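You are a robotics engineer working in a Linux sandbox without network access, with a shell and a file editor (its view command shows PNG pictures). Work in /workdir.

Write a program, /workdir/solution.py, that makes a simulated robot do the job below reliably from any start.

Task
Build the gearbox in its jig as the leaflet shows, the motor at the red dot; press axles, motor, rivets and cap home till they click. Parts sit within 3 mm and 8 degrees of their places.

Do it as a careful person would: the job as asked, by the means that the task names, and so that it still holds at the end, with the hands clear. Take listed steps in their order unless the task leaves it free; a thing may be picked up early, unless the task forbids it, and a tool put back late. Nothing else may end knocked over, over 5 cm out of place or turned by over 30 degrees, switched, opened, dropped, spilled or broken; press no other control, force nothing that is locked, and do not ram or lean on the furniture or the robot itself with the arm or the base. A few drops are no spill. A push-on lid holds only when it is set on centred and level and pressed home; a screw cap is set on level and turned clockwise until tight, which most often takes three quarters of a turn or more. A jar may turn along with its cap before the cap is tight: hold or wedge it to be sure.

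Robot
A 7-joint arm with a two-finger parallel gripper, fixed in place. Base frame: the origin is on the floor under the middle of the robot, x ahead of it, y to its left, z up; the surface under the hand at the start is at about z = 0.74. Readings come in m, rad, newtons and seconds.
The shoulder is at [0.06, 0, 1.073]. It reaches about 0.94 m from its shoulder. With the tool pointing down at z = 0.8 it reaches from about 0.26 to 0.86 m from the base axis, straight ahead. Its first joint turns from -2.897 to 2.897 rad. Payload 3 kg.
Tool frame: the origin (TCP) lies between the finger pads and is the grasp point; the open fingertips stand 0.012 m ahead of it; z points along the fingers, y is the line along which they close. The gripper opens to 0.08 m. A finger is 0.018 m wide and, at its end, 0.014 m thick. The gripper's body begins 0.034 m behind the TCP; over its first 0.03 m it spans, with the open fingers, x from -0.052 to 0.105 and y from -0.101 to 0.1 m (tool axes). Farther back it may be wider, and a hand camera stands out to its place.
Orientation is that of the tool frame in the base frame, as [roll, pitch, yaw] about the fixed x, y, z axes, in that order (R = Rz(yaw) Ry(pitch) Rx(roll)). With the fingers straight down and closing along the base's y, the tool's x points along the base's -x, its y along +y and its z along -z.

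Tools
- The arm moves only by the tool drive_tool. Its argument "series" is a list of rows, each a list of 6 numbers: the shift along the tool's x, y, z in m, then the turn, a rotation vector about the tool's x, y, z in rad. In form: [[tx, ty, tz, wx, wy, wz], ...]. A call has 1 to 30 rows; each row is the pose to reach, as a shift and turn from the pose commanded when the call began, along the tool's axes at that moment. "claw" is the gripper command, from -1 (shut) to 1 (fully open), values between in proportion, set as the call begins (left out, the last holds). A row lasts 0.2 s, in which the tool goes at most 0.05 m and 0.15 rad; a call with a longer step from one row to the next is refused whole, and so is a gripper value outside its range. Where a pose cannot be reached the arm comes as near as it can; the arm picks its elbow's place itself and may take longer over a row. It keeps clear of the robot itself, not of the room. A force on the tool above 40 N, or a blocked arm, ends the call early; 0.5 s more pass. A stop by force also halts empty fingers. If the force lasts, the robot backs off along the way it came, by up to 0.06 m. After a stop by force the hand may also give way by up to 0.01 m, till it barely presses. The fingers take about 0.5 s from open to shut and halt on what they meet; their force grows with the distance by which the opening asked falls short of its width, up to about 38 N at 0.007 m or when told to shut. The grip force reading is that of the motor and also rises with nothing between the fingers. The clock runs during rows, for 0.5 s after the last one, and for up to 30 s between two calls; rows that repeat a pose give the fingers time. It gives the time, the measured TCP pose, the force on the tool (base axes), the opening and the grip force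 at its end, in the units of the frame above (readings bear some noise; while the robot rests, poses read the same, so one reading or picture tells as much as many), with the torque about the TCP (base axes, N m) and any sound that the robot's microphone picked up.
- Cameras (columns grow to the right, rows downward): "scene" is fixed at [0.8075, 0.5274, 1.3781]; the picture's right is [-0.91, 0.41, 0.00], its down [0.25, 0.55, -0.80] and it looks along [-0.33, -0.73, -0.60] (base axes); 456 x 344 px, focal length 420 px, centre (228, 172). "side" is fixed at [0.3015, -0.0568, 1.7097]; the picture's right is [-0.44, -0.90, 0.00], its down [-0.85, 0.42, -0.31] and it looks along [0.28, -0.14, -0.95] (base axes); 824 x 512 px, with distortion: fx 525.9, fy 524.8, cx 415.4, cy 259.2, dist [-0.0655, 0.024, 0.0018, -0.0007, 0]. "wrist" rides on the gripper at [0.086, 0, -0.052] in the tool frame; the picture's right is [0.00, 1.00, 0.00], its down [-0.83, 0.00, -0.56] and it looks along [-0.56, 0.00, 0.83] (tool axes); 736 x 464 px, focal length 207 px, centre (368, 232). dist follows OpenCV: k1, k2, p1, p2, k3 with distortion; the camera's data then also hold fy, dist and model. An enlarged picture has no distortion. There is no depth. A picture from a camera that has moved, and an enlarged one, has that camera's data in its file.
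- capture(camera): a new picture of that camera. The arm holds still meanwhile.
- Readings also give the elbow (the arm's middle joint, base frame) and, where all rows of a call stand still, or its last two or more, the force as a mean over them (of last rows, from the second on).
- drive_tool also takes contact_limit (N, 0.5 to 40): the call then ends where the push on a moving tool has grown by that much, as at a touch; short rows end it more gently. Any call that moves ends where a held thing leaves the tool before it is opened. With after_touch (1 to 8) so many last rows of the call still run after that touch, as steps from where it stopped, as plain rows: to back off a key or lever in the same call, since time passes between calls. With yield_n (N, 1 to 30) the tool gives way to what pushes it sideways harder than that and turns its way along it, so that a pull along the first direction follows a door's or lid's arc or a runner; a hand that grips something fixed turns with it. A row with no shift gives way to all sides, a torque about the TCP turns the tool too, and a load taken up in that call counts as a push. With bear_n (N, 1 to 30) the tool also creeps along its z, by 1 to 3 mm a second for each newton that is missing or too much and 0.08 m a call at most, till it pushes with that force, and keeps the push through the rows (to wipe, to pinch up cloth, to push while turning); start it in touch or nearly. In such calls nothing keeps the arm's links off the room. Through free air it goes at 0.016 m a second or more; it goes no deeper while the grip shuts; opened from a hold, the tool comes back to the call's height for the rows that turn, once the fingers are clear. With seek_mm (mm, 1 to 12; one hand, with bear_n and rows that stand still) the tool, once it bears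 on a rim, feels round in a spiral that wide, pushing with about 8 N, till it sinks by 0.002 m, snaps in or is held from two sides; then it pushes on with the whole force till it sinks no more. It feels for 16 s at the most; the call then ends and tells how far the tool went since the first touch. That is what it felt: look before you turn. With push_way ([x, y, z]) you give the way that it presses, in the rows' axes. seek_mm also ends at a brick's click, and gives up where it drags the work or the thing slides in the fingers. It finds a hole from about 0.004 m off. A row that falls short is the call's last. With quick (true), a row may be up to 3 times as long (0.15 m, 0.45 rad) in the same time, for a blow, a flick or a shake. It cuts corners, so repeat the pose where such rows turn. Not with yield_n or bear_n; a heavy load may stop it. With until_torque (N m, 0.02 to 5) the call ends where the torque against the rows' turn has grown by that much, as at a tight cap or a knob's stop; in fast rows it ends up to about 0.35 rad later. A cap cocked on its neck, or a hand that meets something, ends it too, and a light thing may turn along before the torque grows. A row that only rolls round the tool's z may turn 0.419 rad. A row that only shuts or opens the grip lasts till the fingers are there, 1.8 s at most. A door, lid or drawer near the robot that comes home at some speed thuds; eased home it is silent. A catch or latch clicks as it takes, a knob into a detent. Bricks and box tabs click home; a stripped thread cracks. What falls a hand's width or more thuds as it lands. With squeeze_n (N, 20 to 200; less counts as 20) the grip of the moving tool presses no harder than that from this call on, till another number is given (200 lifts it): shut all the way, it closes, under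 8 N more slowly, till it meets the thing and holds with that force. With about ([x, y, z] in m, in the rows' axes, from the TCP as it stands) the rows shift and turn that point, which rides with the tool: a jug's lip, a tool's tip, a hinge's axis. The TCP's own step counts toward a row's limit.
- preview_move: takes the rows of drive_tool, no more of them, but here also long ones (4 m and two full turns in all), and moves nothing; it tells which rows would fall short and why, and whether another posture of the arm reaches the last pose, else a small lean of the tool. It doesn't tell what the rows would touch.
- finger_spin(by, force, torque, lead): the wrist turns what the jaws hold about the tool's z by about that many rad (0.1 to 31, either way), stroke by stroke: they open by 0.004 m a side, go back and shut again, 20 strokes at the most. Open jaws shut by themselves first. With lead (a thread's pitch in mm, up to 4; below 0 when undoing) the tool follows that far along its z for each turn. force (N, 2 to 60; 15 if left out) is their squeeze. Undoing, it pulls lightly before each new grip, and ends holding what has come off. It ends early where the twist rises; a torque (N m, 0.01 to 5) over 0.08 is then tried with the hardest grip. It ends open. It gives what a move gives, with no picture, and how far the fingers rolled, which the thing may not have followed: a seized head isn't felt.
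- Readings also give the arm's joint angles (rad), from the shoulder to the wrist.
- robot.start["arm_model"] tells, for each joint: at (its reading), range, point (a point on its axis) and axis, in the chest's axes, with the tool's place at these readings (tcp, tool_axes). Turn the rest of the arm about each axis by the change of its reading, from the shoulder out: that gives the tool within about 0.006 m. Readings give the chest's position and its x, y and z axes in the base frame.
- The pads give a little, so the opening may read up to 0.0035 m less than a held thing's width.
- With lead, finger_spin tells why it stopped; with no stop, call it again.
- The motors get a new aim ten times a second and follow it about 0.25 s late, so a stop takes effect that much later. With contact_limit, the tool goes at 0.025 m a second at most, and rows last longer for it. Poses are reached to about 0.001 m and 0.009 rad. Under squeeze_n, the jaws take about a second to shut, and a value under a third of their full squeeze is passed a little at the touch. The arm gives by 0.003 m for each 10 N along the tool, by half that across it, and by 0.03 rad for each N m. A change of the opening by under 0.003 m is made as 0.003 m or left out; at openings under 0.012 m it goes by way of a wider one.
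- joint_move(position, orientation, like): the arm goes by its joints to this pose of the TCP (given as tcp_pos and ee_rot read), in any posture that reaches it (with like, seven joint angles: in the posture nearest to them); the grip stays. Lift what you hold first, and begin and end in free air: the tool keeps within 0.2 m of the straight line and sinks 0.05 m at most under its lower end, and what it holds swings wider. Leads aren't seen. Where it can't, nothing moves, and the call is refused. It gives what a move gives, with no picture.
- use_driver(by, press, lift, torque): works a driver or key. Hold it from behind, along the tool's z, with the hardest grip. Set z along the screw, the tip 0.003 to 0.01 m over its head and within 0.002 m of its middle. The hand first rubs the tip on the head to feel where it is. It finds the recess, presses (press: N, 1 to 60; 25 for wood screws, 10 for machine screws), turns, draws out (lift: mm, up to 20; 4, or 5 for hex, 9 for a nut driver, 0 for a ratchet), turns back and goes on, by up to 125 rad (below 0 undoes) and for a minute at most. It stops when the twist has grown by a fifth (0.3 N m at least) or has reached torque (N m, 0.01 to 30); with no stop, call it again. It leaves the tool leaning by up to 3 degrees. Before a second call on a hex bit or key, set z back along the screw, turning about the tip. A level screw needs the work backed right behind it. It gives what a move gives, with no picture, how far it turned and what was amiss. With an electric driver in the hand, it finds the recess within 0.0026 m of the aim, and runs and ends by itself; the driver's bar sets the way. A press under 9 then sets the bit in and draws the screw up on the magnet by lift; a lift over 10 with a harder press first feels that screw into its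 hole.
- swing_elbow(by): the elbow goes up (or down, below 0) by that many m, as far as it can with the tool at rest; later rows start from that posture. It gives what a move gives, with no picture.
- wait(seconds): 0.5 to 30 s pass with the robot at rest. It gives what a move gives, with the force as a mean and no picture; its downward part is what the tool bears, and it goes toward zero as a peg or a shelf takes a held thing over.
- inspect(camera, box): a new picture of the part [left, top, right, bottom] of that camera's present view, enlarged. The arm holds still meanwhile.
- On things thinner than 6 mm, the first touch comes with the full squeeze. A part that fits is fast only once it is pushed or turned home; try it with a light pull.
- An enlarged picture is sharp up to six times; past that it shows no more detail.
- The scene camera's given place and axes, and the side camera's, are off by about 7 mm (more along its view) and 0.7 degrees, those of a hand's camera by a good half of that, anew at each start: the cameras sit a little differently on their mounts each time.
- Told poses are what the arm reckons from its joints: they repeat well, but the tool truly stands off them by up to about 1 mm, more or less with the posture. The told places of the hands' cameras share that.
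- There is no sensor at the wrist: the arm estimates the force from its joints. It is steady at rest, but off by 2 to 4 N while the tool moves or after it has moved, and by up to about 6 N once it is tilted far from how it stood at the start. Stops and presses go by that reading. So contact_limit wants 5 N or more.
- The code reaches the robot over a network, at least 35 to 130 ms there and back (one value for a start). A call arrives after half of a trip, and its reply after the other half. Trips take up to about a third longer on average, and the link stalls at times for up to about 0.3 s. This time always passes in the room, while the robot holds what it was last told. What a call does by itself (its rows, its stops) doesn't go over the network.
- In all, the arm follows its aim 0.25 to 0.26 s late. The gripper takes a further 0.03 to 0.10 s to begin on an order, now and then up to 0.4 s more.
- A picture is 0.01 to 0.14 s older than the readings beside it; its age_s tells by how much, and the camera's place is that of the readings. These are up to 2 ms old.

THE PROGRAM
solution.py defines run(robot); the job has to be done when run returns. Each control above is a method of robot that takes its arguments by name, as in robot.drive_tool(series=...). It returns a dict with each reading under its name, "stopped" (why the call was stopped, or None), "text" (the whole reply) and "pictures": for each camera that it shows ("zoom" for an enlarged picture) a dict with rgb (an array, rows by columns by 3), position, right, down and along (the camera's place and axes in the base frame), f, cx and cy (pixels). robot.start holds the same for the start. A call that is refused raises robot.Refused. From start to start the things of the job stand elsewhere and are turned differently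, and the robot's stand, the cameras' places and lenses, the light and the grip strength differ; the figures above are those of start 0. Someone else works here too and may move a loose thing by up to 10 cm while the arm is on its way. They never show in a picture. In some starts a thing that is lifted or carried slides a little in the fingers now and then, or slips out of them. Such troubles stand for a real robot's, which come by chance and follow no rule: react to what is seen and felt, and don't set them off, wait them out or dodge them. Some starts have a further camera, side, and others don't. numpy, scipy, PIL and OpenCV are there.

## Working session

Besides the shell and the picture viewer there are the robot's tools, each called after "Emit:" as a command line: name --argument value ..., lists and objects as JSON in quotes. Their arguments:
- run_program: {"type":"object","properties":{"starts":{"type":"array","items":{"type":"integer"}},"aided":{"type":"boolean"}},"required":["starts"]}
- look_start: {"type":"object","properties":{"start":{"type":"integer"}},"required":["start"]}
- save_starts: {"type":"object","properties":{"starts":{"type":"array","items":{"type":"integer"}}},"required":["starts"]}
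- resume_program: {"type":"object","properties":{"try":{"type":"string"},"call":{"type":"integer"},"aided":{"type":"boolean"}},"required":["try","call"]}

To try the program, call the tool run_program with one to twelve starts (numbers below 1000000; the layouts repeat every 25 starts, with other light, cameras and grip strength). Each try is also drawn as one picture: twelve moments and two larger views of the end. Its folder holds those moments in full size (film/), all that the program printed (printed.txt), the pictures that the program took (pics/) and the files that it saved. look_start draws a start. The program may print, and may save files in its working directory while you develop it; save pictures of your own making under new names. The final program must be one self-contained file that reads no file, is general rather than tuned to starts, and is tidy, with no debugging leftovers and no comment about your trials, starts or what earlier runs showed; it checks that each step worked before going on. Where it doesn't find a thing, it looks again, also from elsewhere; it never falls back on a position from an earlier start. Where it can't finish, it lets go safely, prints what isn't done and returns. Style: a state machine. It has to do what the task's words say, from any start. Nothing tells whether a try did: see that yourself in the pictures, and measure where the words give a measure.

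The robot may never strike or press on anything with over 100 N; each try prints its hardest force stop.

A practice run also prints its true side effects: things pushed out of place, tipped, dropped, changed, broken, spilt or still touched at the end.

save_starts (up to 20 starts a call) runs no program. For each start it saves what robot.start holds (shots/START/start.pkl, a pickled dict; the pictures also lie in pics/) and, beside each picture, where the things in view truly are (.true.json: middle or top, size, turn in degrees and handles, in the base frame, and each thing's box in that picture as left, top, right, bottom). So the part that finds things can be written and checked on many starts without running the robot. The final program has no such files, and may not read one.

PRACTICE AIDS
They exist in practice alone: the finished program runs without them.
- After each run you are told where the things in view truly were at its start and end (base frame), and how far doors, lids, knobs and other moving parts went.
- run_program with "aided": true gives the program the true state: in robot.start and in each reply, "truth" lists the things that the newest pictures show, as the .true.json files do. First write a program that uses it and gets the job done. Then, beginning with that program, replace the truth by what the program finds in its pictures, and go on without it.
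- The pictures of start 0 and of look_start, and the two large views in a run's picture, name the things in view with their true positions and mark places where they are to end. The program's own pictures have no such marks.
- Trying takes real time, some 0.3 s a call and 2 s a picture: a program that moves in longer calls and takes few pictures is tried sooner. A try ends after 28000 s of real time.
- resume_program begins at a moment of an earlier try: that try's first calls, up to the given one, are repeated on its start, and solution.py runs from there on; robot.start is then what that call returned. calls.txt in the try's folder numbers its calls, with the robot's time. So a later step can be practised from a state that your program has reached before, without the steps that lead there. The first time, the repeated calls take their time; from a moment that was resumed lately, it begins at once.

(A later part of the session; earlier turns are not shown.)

```bash
cd /workdir && cat src/j_job.py | tail -n +331
```

```text
        Before the first step it makes sure of every part, so that none is an unknown obstacle.
        """
        bench = self.bench
        step = next((step for step in STEPS if step not in bench.built), None)
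        if step is None:
            return State.FINISH
        if step is not self.step:
            self.begin_step(step)
        unsure = [part for part in bench.loose if part.score < SURE and not bench.built]
        in_the_way = [part for part in bench.loose if part.kind is not step.kind and bench.on_jig(part)
                      and not (bench.built and self.tries[part] >= 2)]
        parts = [part for part in bench.loose if part.kind is step.kind]
        self.aside = bool(in_the_way)
        if unsure:
            self.part = min(unsure, key=lambda part: distance(part.middle, self.arm.aim[:3, 3]))
            return State.VERIFY
        if not bench.built and len(bench.loose) < len(STEPS) and self.tries["search"] < 2:
            return State.SEARCH
        if in_the_way:
            self.part = min(in_the_way, key=lambda part: self.tries[part] - part.middle[2])
        elif parts:
            self.part = min(parts, key=lambda part: self.tries[part] + distance(part.middle, bench.seat(step)[:3, 3]))
        return State.LOCATE if in_the_way or parts else State.SEARCH

    def verify(self):
        """Looks closely at what may or may not be a part."""
        if not self.measure():
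            self.give_up_place()
        return State.CHOOSE

    def locate(self):
        """Measures the part's pose before it is taken."""
        self.tries["look"] += 1
        if self.tries["look"] > MOST_LOOKS:
            return State.FINISH
        if self.tries[self.part] < 4 and self.measure():
            return self.judge()
        if self.part.score > SURE:
            self.mislaid.add(self.part.kind)
        return State.CHOOSE if self.give_up_place() else State.SEARCH

    def plan(self):
        """Chooses a grasp and where to bring the part with it."""
        bench, part = self.bench, self.part
        self.move = self.guided and bench.plan_push(part, self.step) or \
            bench.plan(part, None if self.aside else self.step, self.tries)
        if self.move:
            return State.PICK
        self.tries[part] += 1
        near = [other for other in bench.loose if other is not part and self.tries[other] < self.tries[part]
                and distance(other.middle, part.middle) < other.kind.radius + part.kind.radius + 0.03]
        if not near:
            return State.CHOOSE
        self.part, self.aside = min(near, key=lambda other: distance(other.middle, part.middle)), True
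        return State.LOCATE

    def pick(self):
        """Checks the part's place from just above it, goes down gently and takes it."""
        arm, part, move = self.arm, self.part, self.move
        kind = part.kind
        clear = max(25 * MM, apply(move.part, kind.shape.corners)[:, 2].max() + 25 * MM - move.tool[2, 3])
        if not self.travel(moved(move.tool, EZ * clear), (move.width + OPENING) * MM):
            self.tries[part] += 1
            return State.LOCATE
        view = self.photo(apply(move.part, kind.shape.corners), 5 * MM)
        T, met = fit_pose([view], kind, move.part, (0.8, 0.8, 0.15, 0.3, 0.3, 1), (1.2, 0.8, 0.5, 0.35, 0.25),
                          [thing.solid for thing in self.bench.things(part)])
        if met < 0.3 or distance(T[:3, 3], move.part[:3, 3]) > 2.5 * MM:
            self.tries[part] += 1
            return State.LOCATE
        tool = T @ inv(move.part) @ move.tool
        arm.move(moved(tool, EZ * (clear - 10 * MM)), speed=0.01)
        if arm.creep(tool, step=2 * MM) and arm.pose[2, 3] - tool[2, 3] > 1.5 * MM:
            self.rise(clear)
            self.tries[part] += 1
            self.bench.failed.append(tool)
            return State.LOCATE
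        arm.grip(0.0)
        self.bench.spares.clear()
        self.held = moved(inv(tool) @ T, (inv(arm.pose) @ tool)[:3, 3] * (1, 0, 1))
        self.grip = arm.gap
        if self.lost() or not move.rough and abs(arm.gap / MM - move.width + 0.7) > 2.5:
            self.tries[part] += 1
            self.held = None
            arm.grip((move.width + OPENING) * MM)
            self.rise(clear)
            return State.LOCATE
        self.tries[move.goal.name] += 1
        self.tries["insert"] = 0
        self.error = np.eye(4)
        if move.goal.name == "home":
            move.spot = moved(arm.aim @ self.held, EZ * (move.spot[2, 3] - T[2, 3]))
            return State.INSERT
        self.rise(35 * MM)
        return State.CARRY

    def above_goal(self, height):
        """The tool's pose with the part so far above where it begins to be guided."""
        goal, spot = self.move.goal, self.move.spot
        top = max(goal.seat[2, 3] + goal.entry - spot[2, 3], 0.0) if goal.entry else 0.0
        return inv(self.error) @ moved(spot, EZ * (top + height)) @ inv(self.held)

    def dropped(self):
        self.held = None
        self.mislaid.add(self.part.kind)
        self.bench.loose.remove(self.part)
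        self.rise(30 * MM)
        return State.SEARCH

    def carry(self):
        """Brings the part above its goal."""
        arrived = not self.lost() and self.travel(self.above_goal(10 * MM))
        if self.lost():
            return self.dropped()
        if not arrived:
            return State.WITHDRAW
        return State.ALIGN if self.move.goal.entry else State.INSERT

    def align(self):
        """Measures the part in the hand and the goal under it, and brings the one over the other."""
        arm, bench, part, goal = self.arm, self.bench, self.part, self.move.goal
        before = self.held
        part.pose = arm.pose @ before
        points = np.vstack([*part.blocks, moved(goal.seat, EZ * goal.entry)[:3, 3]])
        self.find_in_hand(self.close_up(bench.jig if goal.name == "seat" else bench.board, points))
        if np.linalg.norm(rotvec(self.held @ inv(before))) > 4 * DEG:
            self.tries["insert"] += 1
            move = self.tries["insert"] < len(RETRIES) and bench.plan_onward(part, self.in_hand(), goal)
            self.move = move or self.move
            return State.CARRY if move else State.WITHDRAW
        toward, across = RETRIES[self.tries["insert"]]
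        self.shift = frame_along(-EZ, arm.aim[:3, 0]) @ (toward, across, 0) * MM
        arm.move(moved(self.above_goal(3 * MM), self.shift), speed=0.004, rest=1)
        return State.INSERT

    def insert(self):
        """Lowers the part gently into its goal."""
        arm, move, goal = self.arm, self.move, self.move.goal
        tool = inv(self.error) @ move.spot @ inv(self.held)
        lift = move.spot[2, 3] - goal.seat[2, 3]
        clicks = goal.name in ("seat", "home") and self.step.clicks
        arm.clicked = arm.popped = False
        if not goal.entry:
            arm.creep(tool, 7, 1.2 * MM)
            return State.RELEASE
        tool = moved(tool, self.shift * (goal.name != "home"))
        arrived = self.lower(tool, max(goal.entry - lift - 3 * MM, MM) if clicks else MM)
        if self.lost():
            return self.dropped()
        if goal.name == "home" or arrived:
            upright = tilt_of(tool @ UPSIDE_DOWN) < 15 * DEG and lift < 0.5 * MM
            return State.PRESS if clicks and (upright or goal.name == "home") else State.RELEASE
        self.tries["insert"] += 1
        arm.move(moved(arm.aim, EZ * max(self.above_goal(4 * MM)[2, 3] - arm.aim[2, 3], 3 * MM)), speed=0.004, rest=2)
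        return State.ALIGN if self.tries["insert"] < len(RETRIES) else State.WITHDRAW

    def press(self):
        """Presses the held part home till it clicks."""
        self.tries["press"] += 1
        tool = inv(self.error) @ self.move.spot @ inv(self.held)
        self.arm.press(32, self.arm.pose[2, 3] - tool[2, 3] + 3 * MM)
        return State.RELEASE

    def withdraw(self):
        """Takes a part that will not go in to a free spot, to begin with it anew."""
        self.tries["withdraw"] += 1
        self.rise(20 * MM)
        ways = self.in_hand()
        self.move = self.bench.plan_onward(self.part, ways, self.bench.aside_goal(self.part))
        self.error = np.eye(4)
        return State.CARRY if self.move and self.tries["withdraw"] < MOST_LOOKS else State.FINISH

    def release(self):
        """Opens a little and backs off upward."""
        arm, bench, part, goal = self.arm, self.bench, self.part, self.move.goal
        part.pose = self.error @ arm.pose @ self.held
        arm.grip(self.move.width * MM + (OPENING - 2) * MM)
        self.held = None
        self.rise(max(25 * MM, np.vstack(part.blocks)[:, 2].max() + 25 * MM - arm.aim[2, 3]))
        if goal.name not in ("seat", "home"):
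            if goal.entry:
                part.pose = moved(part.pose, goal.seat[:3, 3] - self.move.spot[:3, 3])
            return State.CHOOSE if self.aside else State.LOCATE
        return State.CHECK

    def check(self):
        """Looks whether the part sits where the leaflet shows it, and heeds a snap that was heard to come undone."""
        bench, part, step = self.bench, self.part, self.step
        kind, seat = part.kind, bench.seat(step)
        above = np.clip(self.offset_from_seat()[1], 0, step.entry) * MM
        view = self.close_up(bench.jig, np.vstack([apply(seat, kind.shape.corners), part.middle]))
        view.pose = self.error @ view.pose
        solids = [thing.solid for thing in bench.things(part)]
        spread = (0.6, 0.6, 1, 0.5, 0.5, 0.5) if kind.length else (0.2, 0.2, 1.5, 1, 1, 1)
        T, met = max((fit_pose([view], kind, moved(seat, EZ * lift), spread, (1, 0.6, 0.4, 0.25), solids)
                      for lift in np.arange(0, above + 1.5 * MM, 2.5 * MM)), key=second)
        if met > 0.4:
            part.pose = T
        following = self.judge() if met > 0.6 else State.LOCATE
        if self.arm.popped:
            self.arm.popped = False
            for other in [other for other in bench.built if other.kind is AXLE]:
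                if kind is PLATE or abs(other.seat[0] - step.seat[0]) < (24 if kind is MOTOR else 1):
                    bench.undo(other)
                    following = State.CHOOSE
        return following

    def finish(self):
        """Takes the hand clear and tells what is not done."""
        left = [step.kind.name for step in STEPS if not self.bench or step not in self.bench.built]
        if self.held is not None:
            self.set_down()
        if self.bench:
            self.travel(pose(self.bench.free_spot() + 0.22 * EZ, tool_axes(yaw_and_lean(self.arm.aim)[0])))
        print("Not built in: " + ", ".join(left) if left else "The gearbox is built.")
        return State.DONE


def run(robot):
    Job(robot).run()
```

```bash
cd /workdir && cat src/f_plan.py src/i_bench.py
```

```text
# ---------------------------------------------------------------- room for the hand

def skin(sections, spacing):
    """Points over a body whose sections across z are rectangles (z, x0, x1, y0, y1); the first one is its face."""
    sections = np.array(sections, float)
    points = []
    for i, (a, b) in enumerate(zip(sections, sections[1:])):
        for t in np.linspace(0, 1, math.ceil(abs(b[0] - a[0]) / (1.5 * spacing)) + 1)[min(i, 1):]:
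            z, x0, x1, y0, y1 = a + t * (b - a)
            xs, ys = (np.linspace(lo, hi, math.ceil(abs(hi - lo) / spacing) + 1) for lo, hi in ((x0, x1), (y0, y1)))
            points += [(x, y, z) for x in xs for y in ys
                       if z == sections[0, 0] or x in (xs[0], xs[-1]) or y in (ys[0], ys[-1])]
    return np.array(points) * MM


def finger_points(shut, opened):
    """The space that both fingers sweep between two openings (mm)."""
    inner, outer = shut / 2, opened / 2
    one = np.vstack([skin([(12, -9, 9, inner, outer + 14), (-2, -9, 9, inner, outer + 18)], 3.5),
                     skin([(-8, -10, 10, inner, outer + 21), (-20, -10.5, 10.5, inner, outer + 26)], 6)])
    return np.vstack([one, one * (1, -1, 1)])


BODY = np.vstack([
    skin([(-36, -20, 20, -98, 98), (-50, -22, 22, -102, 102)], 11),
    skin([(-70, -26, 26, -104, 104), (-126, -33, 33, -104, 104)], 26),
    skin([(-45, -52, -20, -19, 19), (-85, -52, -20, -19, 19)], 11),
    skin([(-49, 86, 93, -14, 14), (-59, 72, 105, -14, 14), (-72, 70, 111, -14, 14), (-90, 50, 100, -14, 14)], 11),
    *(circle(14) * 58 * MM - EZ * depth * MM for depth in range(120, 300, 35))])
WRIST_BALL = 75 * MM * np.vstack([circle(8), circle(6) * 0.7 - 0.7 * EZ, -EZ])


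class Relief:
    """The height of everything round a place, widened by each of some margins."""

    def __init__(self, heights, origin, cell, margins):
        self.origin, self.cell = origin, cell
        self.maps = [cv2.dilate(heights, disc(margin * MM / cell)) for margin in margins]

    def room(self, points):
        """For each margin, by how much the rows of points stay above everything."""
        cells = ((points[..., :2] - self.origin) / self.cell + 0.5).astype(np.int32).clip(0, len(self.maps[0]) - 1)
        index = cells[..., 1] * len(self.maps[0]) + cells[..., 0]
        return [(points[..., 2] - heights.ravel()[index]).min(-1) for heights in self.maps]


def carried(tools, points):
    return points.astype(np.float32) @ tools[:, :3, :3].transpose(0, 2, 1).astype(np.float32) + \
        tools[:, None, :3, 3].astype(np.float32)


class Site:
    """Rates poses of the tool near one place: how well the arm reaches them and how much room the hand has."""

    def __init__(self, joints, near, far, failed):
        self.joints, self.near, self.far, self.failed = joints, near, far, failed

    def reach(self, tools):
        keys = np.round(np.hstack([tools[:, :3, 3] / (8 * MM), tools[:, :3, 1:3].reshape(-1, 6) * 40]))
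        _, chosen, back = np.unique(keys, axis=0, return_index=True, return_inverse=True)
        q, room, points = self.joints.solve(tools[chosen])
        balls = np.concatenate([(points[:, 5] + t * (points[:, 3] - points[:, 5]))[:, None] + WRIST_BALL
                                for t in (0.0, 0.25, 0.5)], 1)
        cost = (np.maximum(0.35 - room, 0) / 0.25) ** 2 + (np.maximum(np.abs(q[:, 4]) - 1.7, 0) / 0.5) ** 2
        return np.where((room > 0.06) & (self.far.room(balls)[0] > 0), cost, np.inf)[back.ravel()]

    def body(self, tools):
        tight, wide = self.far.room(carried(tools, BODY))
        return np.where(tight > 2.4 * MM, 0.4 * (wide < 2.4 * MM) + np.maximum(1 - tight / (8 * MM), 0) * 0.4, np.inf)

    def fingers(self, tools, points):
        rooms = np.array(self.near.room(carried(tools, points))) < 0.6 * MM
        return np.where(rooms[0], np.inf, 0.8 * rooms[1] + 0.3 * rooms[2])

    def aloft(self, tools, points):
        return np.where(self.far.room(carried(tools, points))[1] > 10 * MM, 0.0, np.inf)

    def rate(self, tools, points, aloft=False):
        shape = tools.shape[:-2]
        tools = tools.reshape(-1, 4, 4)
        tilt = np.arccos(np.clip(-tools[:, 2, 2], -1, 1))
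        bearing = self.joints.bearing(tools[:, :3, 3])
        turned = 1 + tools[:, 0, 0] * np.cos(bearing) + tools[:, 1, 0] * np.sin(bearing)
        cost = np.where(tilt < 60 * DEG, 0.6 * (tilt / (30 * DEG)) ** 2 + 0.12 * turned, np.inf)
        for T in self.failed:
            near = np.linalg.norm(tools[:, :3, 3] - T[:3, 3], axis=1) < 0.045
            cost += 2.5 * near * ((tools[:, :3, :3] * T[:3, :3]).sum((1, 2)) > 1 + 2 * math.cos(20 * DEG))
        for test in (self.reach, self.body, lambda rows: (self.aloft if aloft else self.fingers)(rows, points)):
            left = np.isfinite(cost)
            if left.any():
                cost[left] += test(tools[left])
        return cost.reshape(shape)


# ---------------------------------------------------------------- grasps

OPENING = 6.0
LEANS = np.array([0, 4, 8, 12, 16, 20, 25, 30, 34, 38, 42, 45, 48, 50, 52]) * DEG
PAD_CORNERS = np.array([(x, 0, z) for x in (-9, 9) for z in (12, -6)]) * MM


@dataclass
class Grasp:
    cost: float
    tool: np.ndarray        # where the tool takes the part
    part: np.ndarray        # the part's pose at that moment
    width: float
    rough: bool = False         # good only to move the part to a free spot
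    goal: object = None
    spot: np.ndarray = None     # the part's pose when it is let go


def tilt_of(T):
    return angle_between(T[:3, 2], EZ)


def spins(centre, count):
    """Turns about the upright line through a point."""
    return np.array([pose(centre) @ flat_pose(0, 0, 0, a) @ pose(-centre) for a in np.arange(count) * 2 * math.pi / count])


def settled(kind, T, within=5):
    """A part's pose, stood plumb where it is so within some degrees; a round one with its y level."""
    middle, axis = at(T, z=kind.height / 2), T[:3, 2]
    if abs(axis[2]) > math.cos(within * DEG) and not kind.length:
        axis = EZ * np.sign(axis[2])
    return pose(middle - axis * kind.height / 2 * MM, frame_along(axis, -EZ if kind.round else T[:3, 0]))


def closings(kind, T):
    """The ways to close on a part: direction, width, the points that the pads may meet, their weight, a cost."""
    zs = np.arange(kind.band[0] + 0.25, kind.band[1], 0.5)
    line = np.outer(zs, EZ) * MM
    share = 0.5 / min(9.0, kind.band[1] - kind.band[0])
    plumb = abs(T[2, 2]) > math.cos(5 * DEG)
    if kind.length:
        strip = np.vstack([line + EX * x * MM for x in np.arange(-kind.length / 2, kind.length / 2, 2)])
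        ways = [(T[:3, 1], kind.width, strip, share / 8, 0.0)]
    elif kind is MOTOR and plumb:
        ways = [(T[:3, :3] @ direction(a * DEG), 20, line, share, c) for a, c in ((90, 0.0), (65, 0.4), (115, 0.4))]
        ways.append((T[:3, 0], 14.5, line, share, 0.2))
    elif kind is MOTOR:
        across = unit(np.cross(EZ, T[:3, 2]))
        ways = [(across, 20, line, share, 0.0) if abs(across @ T[:3, 1]) > 0.75 else (T[:3, 0], 14.5, line, share, 0.3)]
    else:
        ways = [(T[:3, 1], kind.width, line, share, 0.0)]
    if abs(T[2, 2]) < 0.35 and not kind.length and not kind.shelf:
        face = np.vstack([circle(12) * r * MM for r in (0.6, 1.4)]) + EZ * kind.height / 2 * MM
        ways.append((T[:3, 2], kind.height, face, 1 / 24, 1.5))
    if kind.round and plumb:
        return ways
    return [(side * way[0], *way[1:]) for way in ways for side in SIDES]


def holds(kind, T, closing, patch, weight):
    """Poses of the tool that close along one direction on a part, and the cost of each for its grip."""
    patch = apply(T, patch)
    middle = patch.mean(0)
    base = frame_along(np.cross(np.cross(closing, -EZ), closing), np.cross(closing, -EZ))
    ahead, down = base[:, 0], base[:, 2]
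    lowest = (apply(T, kind.shape.corners) @ down).max()
    if kind.shelf and T[2, 2] > 0.99:
        lowest = at(T, z=kind.shelf) @ down
    span = np.abs((patch - middle) @ ahead).max() / MM
    shifts = np.arange(-60, 61, 10.0) if kind.length else np.arange(-24, 24.1, 1.5)
    shifts = shifts[np.abs(shifts) < span + (0 if kind.length else 7)]
    rises = np.r_[-4, -2, 0.8, 1.6, 2.6, 4, 5.5, 7, 8.5, np.arange(10, 28, 2)]
    tools = []
    for lean in np.r_[-LEANS[:0:-1], LEANS]:
        R = base @ rot(EY * lean)
        corners = PAD_CORNERS @ R.T
        centre = R @ np.array([-5.5 * np.sin(2 * lean), 0, 7]) * MM
        for shift, rise in itertools.product(shifts, rises):
            depth = lowest - rise * MM - (corners @ down).max() - middle @ down
            tools.append(pose(middle + ahead * (shift * MM - centre @ ahead) + down * depth, R))
    tools = np.array(tools)
    seen = np.einsum("hpi,hij->hpj", patch - tools[:, None, :3, 3], tools[:, :3, :3]) / MM
    inside = np.minimum(np.minimum(9 - np.abs(seen[..., 0]), 12 - seen[..., 2]), seen[..., 2] + 6)
    cover = np.clip(inside / 2, 0, 1) * weight
    share = cover.sum(1)
    contact = (cover[..., None] * seen).sum(1) / np.maximum(share, 1e-9)[:, None]
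    cost = 3 * (1 - np.minimum(share, 1)) ** 2 + 0.3 * (contact[:, 0] / 6) ** 2 + 0.2 * ((contact[:, 2] - 6) / 6) ** 2
    body = np.einsum("hpi,hij->hpj", apply(T, kind.shape.corners) - tools[:, None, :3, 3], tools[:, :3, :3]) / MM
    good = (share > 0.25) & (body[..., 2].min(1) > -31)
    if kind.length:
        cost += (((tools[:, :3, 3] - middle) @ ahead) / (40 * MM)) ** 2
    if kind.shelf:
        good &= ((carried(tools, PAD_CORNERS) - T[:3, 3]) @ T[:3, 2]).min(1) > (kind.shelf + 0.6) * MM
    return tools[good], cost[good]


def ways_to_take(kind, T, site):
    """For each way of closing, the holds that have room, cheapest first."""
    T = settled(kind, T)
    turns = spins(T[:3, 3], 24 if kind.round and abs(T[2, 2]) > 0.9999 else 1)
    for closing, width, patch, weight, extra in closings(kind, T):
        tools, cost = holds(kind, T, closing, patch, weight)
        if len(tools):
            rated = site.rate(turns @ tools[:, None], finger_points(width, width + OPENING))
            cost = cost + extra + rated.min(1) + (closing[2] / 0.2) ** 2
            best = rated.argmin(1)
            order = [i for i in np.argsort(cost) if np.isfinite(cost[i])]
            yield [Grasp(cost[i], turns[best[i]] @ tools[i], turns[best[i]] @ T, width) for i in order]


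def rough_ways(kind, T, site, slant):
    """Holds that leave the part's pose in the hand in doubt: the case by a post, a small part askew.

    The line along which the fingers close rises by slant (degrees), which gets the hand into a corner.
    """
    if kind is CASE and not slant:
        for place in POSTS:
            for grasps in ways_to_take(POST, T @ pose(np.r_[place, 0] * MM), site):
                yield [Grasp(g.cost, g.tool, T, g.width, True) for g in grasps]
    elif not kind.length and (slant or tilt_of(T) > 5 * DEG):
        corners = apply(T, kind.shape.corners)
        corners = corners[kind.shape.corners[:, 2] > kind.shelf * MM] if kind.shelf and tilt_of(T) < 5 * DEG else corners
        for angle in np.arange(0, 360, 15) * DEG:
            closing = unit(direction(angle) + EZ * math.tan(slant * DEG))
            across = corners @ closing
            centre = at(T, z=kind.height / 2)
            centre[2] = max(centre[2], corners[:, 2].max() - 5 * MM) if slant else centre[2]
            centre += closing * ((across.max() + across.min()) / 2 - centre @ closing)
            patch = apply(inv(T), centre + np.array(list(itertools.product((-1, 1), repeat=3))) * MM)
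            tools, cost = holds(kind, T, closing, patch, 1 / 8)
            width = np.ptp(across) / MM
            if len(tools):
                cost = cost + site.rate(tools, finger_points(width, width + OPENING))
                yield [Grasp(cost[i], tools[i], T, width, True) for i in np.argsort(cost) if np.isfinite(cost[i])]


def cheapest_move(ways, goal, site, best=None):
    """The grasp, and the pose among a goal's, that together cost least, or else the best so far."""
    for grasps in ways:
        for start in range(0, len(grasps), 40):
            batch = grasps[start:start + 40]
            if best and batch[0].cost + goal.costs.min() >= best.cost:
                break
            width = batch[0].width
            in_part = np.array([inv(g.part) @ g.tool for g in batch])
            cost = site.rate(goal.poses @ in_part[:, None], finger_points(width, width + OPENING - 2)) + goal.costs
            cost += np.array([g.cost for g in batch])[:, None]
            i, j = np.unravel_index(cost.argmin(), cost.shape)
            if cost[i, j] < (best.cost if best else np.inf):
                best = replace(batch[i], cost=cost[i, j], goal=goal, spot=goal.poses[j])
    return best


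# ---------------------------------------------------------------- the leaflet's steps and the bench

@dataclass(eq=False)
class Step:
    kind: Kind
    seat: tuple             # in mm from the middle of the case's underside
    entry: float            # the part is guided over so many mm above its seat
    lifts: tuple = (0,)     # the heights above its seat at which it may be let go
    clicks: bool = False


AXLE_TOP = 37
STEPS = [
    Step(CASE, (0, 0, 0), 6),
    *(Step(AXLE, (x, 0, 4), top - 4, clicks=True) for x, top in zip(AXLE_X, BOSS_TOPS)),
    *(Step(GEAR, (x, 0, top), AXLE_TOP - top, (9, 11)) for x, top in zip(AXLE_X[:3], BOSS_TOPS)),
    Step(OUTPUT, (AXLE_X[3], 0, BOSS_TOPS[3]), AXLE_TOP - BOSS_TOPS[3], (4, 7)),
    Step(MOTOR, (MOTOR_X, 0, 8.75), 9, (0, 2, 4, 5.5), clicks=True),
    *(Step(kind, (x, 0, top + 7.5), AXLE_TOP - top - 7.5, (4, 6)) for kind, x, top in zip(SLEEVES, AXLE_X, BOSS_TOPS)),
    Step(PLATE, (0, 0, 34), 21),
    *(Step(RIVET, (x, y, 28), 9, (0, 2, 4), clicks=True) for x, y in POSTS),
    Step(ROLLER, (AXLE_X[3], 0, 37), 18, (0, 3, 6)),
    Step(CAP, (AXLE_X[3], 0, 49), 6, (0, 2), clicks=True)]

# What holds a part upright on the board: the places, the height of the part's underside, the guided depth.
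HOLDERS = {AXLE: (AXLE_CUPS, 6, 11), RIVET: (RIVET_CUPS, 9, 9), MOTOR: ([MOTOR_RING], 10, 7)}
UPSIDE_DOWN = pose(R=DOWN)


@dataclass(eq=False)
class Goal:
    """A place to bring a part to, with all the poses in which it may be let go there."""
    name: str
    seat: np.ndarray
    entry: float
    poses: np.ndarray
    costs: np.ndarray


def alike_poses(kind, T, count=24):
    """The poses that a part cannot be told apart in."""
    turns = list(spins(np.zeros(3), count if kind.round else 2 if kind is MOTOR else 1))
    flips = [np.eye(4), pose(EZ * kind.height * MM, rot(EX * math.pi))][:1 + kind.flips]
    return [T @ turn @ flip for flip in flips for turn in turns]


def guided_goal(name, kind, seat, entry, lifts, cost):
    rows = [(moved(T, EZ * lift * MM), cost + 0.2 * lift) for lift in lifts for T in alike_poses(kind, seat)]
    return Goal(name, seat, entry * MM, *map(np.array, zip(*rows)))


class Bench:
    """What is known of where everything is."""

    def __init__(self, joints, board, jig):
        self.joints, self.board, self.jig = joints, board, jig
        self.fixtures = [board, jig]
        self.loose = []
        self.spares = {}        # for each kind, the next likeliest places of a part
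        self.built = {}         # the part of each step that is done
        self.failed = []        # poses that the tool did not get to
        self.clutter = None

    @property
    def floor(self):
        return self.board.pose[2, 3]

    def things(self, but=None):
        return [thing for thing in [*self.fixtures, *self.built.values(), *self.loose] if thing is not but]

    def wanted(self):
        return Counter(step.kind for step in STEPS if step not in self.built)

    def seat(self, step):
        return self.jig.pose @ pose(np.add(step.seat, (0, 0, JIG_TOP)) * MM)

    def register(self, views, fixture):
        """What makes told poses true near the jig or the board, in the posture of these views."""
        whole = near = fixture.kind.shape
        if fixture is self.jig and self.built:
            near = Shape()
            for step in self.built:
                near.include(step.kind.shape, np.add(step.seat, (0, 0, JIG_TOP)), rims=not step.kind.toothed)
            whole = Shape().include(near).include(whole)
        solids = [part.solid for part in self.loose if distance(part.middle, fixture.middle) < 0.2]

        def error(x):
            return fixture.pose @ flat_pose(*x) @ inv(fixture.pose)

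        x = np.zeros(4)
        for shape, spread, widths in ((whole, (1.5, 1.5, 0.5, 0.3), (2, 1.3, 0.8, 0.5)),
                                      (near, (0.4, 0.4, 0.1, 0.3), (0.5, 0.35, 0.25))):
            x, met = fit_edges(lambda x: [(v, shape, fixture.pose, solids, error(x) @ v.pose) for v in views],
                               x, np.array(spread) * (MM, MM, MM, DEG), widths)
        return error(x) if met > 0.25 else np.eye(4), met

    def on_jig(self, part):
        return (np.abs(apply(inv(self.jig.pose), part.middle)[:2]) < np.array([76, 42]) * MM + min(part.kind.radius, 0.03) / 2).all()

    def undo(self, step):
        """Counts a step as not done, and with it those whose parts keep the hand from its part."""
        for later in STEPS[STEPS.index(step):]:
            covers = later.kind is PLATE or later.seat[:2] == step.seat[:2] and later.kind is not GEAR
            if covers and later in self.built:
                self.loose.append(self.built.pop(later))

    def relief(self, things, centre, half, cell, margins):
        origin = centre[:2] - half * MM
        points = grid(flat_pose(*origin, 0, 0), (0, 2 * half), (0, 2 * half), cell)
        heights = np.zeros(points.shape[:2], np.float32)
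        for block in sorted((block for thing in things for block in thing.blocks), key=lambda b: b[:, 2].max()):
            fill_hull(heights, (block[:, :2] - origin) / (cell * MM), float(block[:, 2].max()))
        return Relief(np.maximum(heights, self.clutter.at(points) + np.float32(self.floor)), origin, cell * MM, margins)

    def overview(self, but=None):
        return self.relief(self.things(but), at(self.board.pose, -100, -130), 640, 4, (6, 14))

    def site(self, centre, part, lying_there=True):
        near = self.relief(self.things(part), centre, 50 + part.kind.radius / MM, 0.5, (0.6, 1.5, 3))
        return Site(self.joints, near, self.overview(None if lying_there else part), self.failed)

    def free_spot(self, part=None):
        """An open place on the mat that the arm reaches with ease, away from where a part lies now."""
        relief = self.overview()
        heights = relief.maps[0]
        room = cv2.distanceTransform(np.uint8(heights < self.floor + MM), cv2.DIST_L2, 5) * relief.cell
        points = np.dstack([*np.meshgrid(*[o + np.arange(len(heights)) * relief.cell for o in relief.origin]), 0 * heights + self.floor])
        reach = np.linalg.norm((points - self.joints.shoulder)[..., :2], axis=2)
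        wanted = 0.085 + (part.kind.radius if part else 0) / 2
        score = np.minimum(room, wanted) - np.maximum(np.abs(reach - 0.52) - 0.06, 0)
        score -= 0.03 * np.linalg.norm(points - self.jig.pose[:3, 3], axis=2)
        return points[np.unravel_index(score.argmax(), score.shape)]

    def open_goal(self, name, part, turns, costs, lifts=(0.5,)):
        """Poses on a free spot, for some turns of the part."""
        spot, rows = self.free_spot(part), []
        for (R, cost), lift in itertools.product(zip(turns, costs), lifts):
            T = about_middle(part.kind, spot, R)
            rise = self.floor + lift * MM - apply(T, part.kind.shape.corners)[:, 2].min()
            rows.append((moved(T, EZ * rise), cost + 0.15 * lift))
        return Goal(name, pose(spot), 0.0, *map(np.array, zip(*rows)))

    def goals(self, part, step, used):
        """Where a part may go next, best first: its seat, or a place from which that is easier to reach."""
        kind, tilt = part.kind, tilt_of(part.pose)
        lying = 40 * DEG < tilt < 140 * DEG
        turns = [rot(EZ * angle * DEG) for angle in range(0, 360, 15)]
        if step:
            yield guided_goal("seat", kind, self.seat(step), step.entry, step.lifts, 0.0)
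        if kind in HOLDERS:
            places, height, entry = HOLDERS[kind]
            seats = [self.board.pose @ pose(np.r_[place, height] * MM) for place in places]
            seats = [T for T in seats if all(distance(other.middle[:2], T[:2, 3]) > 0.012 + other.kind.radius / 2
                                             for other in self.loose if not other.kind.length)]
            for T in sorted(seats, key=lambda T: distance(T[:3, 3], self.jig.pose[:3, 3]))[:2]:
                goal = guided_goal("holder", kind, T, entry, (0, 2, 4), 3.0 + 3 * used["holder"])
                if kind is MOTOR:
                    goal = guided_goal("holder", replace(kind, flats=False), T, entry, (0, 2), goal.costs.min())
                yield goal
        else:
            upright = [T[:3, :3] for T in alike_poses(kind, np.eye(4))] if kind.round else turns
            yield self.open_goal("upright", part, upright, [3.0 + 3 * used["upright"]] * len(upright), (0.5, 3))
        if not kind.length and (lying or tilt > 140 * DEG or kind is MOTOR):
            outward = direction(self.joints.bearing(self.free_spot(part)))
            flat = [turn @ rot(EY * math.pi / 2) @ rot(EZ * roll) for turn in turns for roll in (0, math.pi)]
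            costs = [5.0 + 3 * used["lying"] + 3 * abs(R[:, 2] @ outward) for R in flat]
            yield self.open_goal("lying", part, flat, costs, (0.5, 4, 8))

    def plan(self, part, step, used):
        """The next move for a part, or None where the hand has no room to take it."""
        site = self.site(part.middle, part)
        ways, best = [grasps for grasps in ways_to_take(part.kind, part.pose, site) if grasps], None
        for goal in self.goals(part, step, used) if ways else ():
            if not best or goal.costs.min() + min(grasps[0].cost for grasps in ways) < best.cost:
                best = self.plan_onward(part, ways, goal, best)
        for slant in (0, 8, -8, 15, -15, 20, -20):
            if not best or best.cost > 12 and not slant:
                ways += rough_ways(part.kind, part.pose, site, slant)
                best = self.plan_onward(part, ways, self.aside_goal(part, 9.0 + 3 * used["aside"]), best)
        return best

    def aside_goal(self, part, cost=0.0):
        """A free spot, with the part leaning as it does now."""
        turns = [rot(EZ * angle * DEG) @ part.pose[:3, :3] for angle in range(0, 360, 15)]
        return self.open_goal("aside", part, turns, [cost] * len(turns), (1.5, 10, 20, 35))

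    def plan_onward(self, part, ways, goal, best=None):
        return cheapest_move(ways, goal, self.site(goal.seat[:3, 3], part, False), best)

    def plan_push(self, part, step):
        """An upright grasp with which to bring home a part that is in its guide already."""
        seat = self.seat(step)
        up = EZ * max(part.middle[2] - at(seat, z=part.kind.height / 2)[2], 0.0)
        home = moved(part.pose, -up)
        grasps = [grasp for way in ways_to_take(part.kind, home, self.site(part.middle, part)) for grasp in way]
        best = min(grasps, key=lambda grasp: grasp.cost + 4 * tilt_of(grasp.tool @ UPSIDE_DOWN), default=None)
        return best and replace(best, tool=moved(best.tool, up), part=moved(best.part, up), spot=best.part,
                                goal=Goal("home", best.part, step.entry * MM, None, None))

    def look_poses(self, part, eyes, avoid):
        """Two poses of the tool, turned alike, from which the camera sees a part well."""
        centre, scale = part.middle, 1.6 if part.kind.length else 1.0
        bearing = self.joints.bearing(centre)
        pairs, costs = [], []
        for yaw, lean, (x, z, cost) in itertools.product(np.arange(12) * 30 * DEG + bearing, (0, 15, 30), LOOKS):
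            R = tool_axes(yaw, direction(bearing - math.pi / 2) * lean * DEG)
            pairs.append([pose(centre - R @ (x, 45 * side, z) * MM * scale, R) for side in SIDES])
            costs.append(cost + sum(max(0.0, 1.2 - distance(eyes.camera(pairs[-1][0])[:3, 3], old) / 0.1) for old in avoid))
        pairs = np.array(pairs)
        costs = costs + Site(self.joints, None, self.overview(), self.failed).rate(pairs, finger_points(0, 80), aloft=True).mean(1)
        points = apply(part.pose, part.kind.shape.corners[::3]) * 0.8 + centre * 0.2
        others = [thing for thing in self.things(part) if distance(thing.middle, centre) < thing.kind.radius + 0.05]
        best = np.argsort(costs)[:40]
        for i in best:
            for T in pairs[i]:
                eye = eyes.camera(T)[:3, 3]
                costs[i] += 2 * np.mean(sum(thing.hides(points, eye) for thing in others) > 0)
        i = min(best, key=lambda i: costs[i])
        return list(pairs[i]) if np.isfinite(costs[i]) else []


# Where a part may lie in the tool's x and z (mm) to be looked at, and what each choice costs.
LOOKS = ((45, 75, 0.1), (10, 80, 0.0), (-35, 85, 0.6), (-80, 110, 1.5))
```

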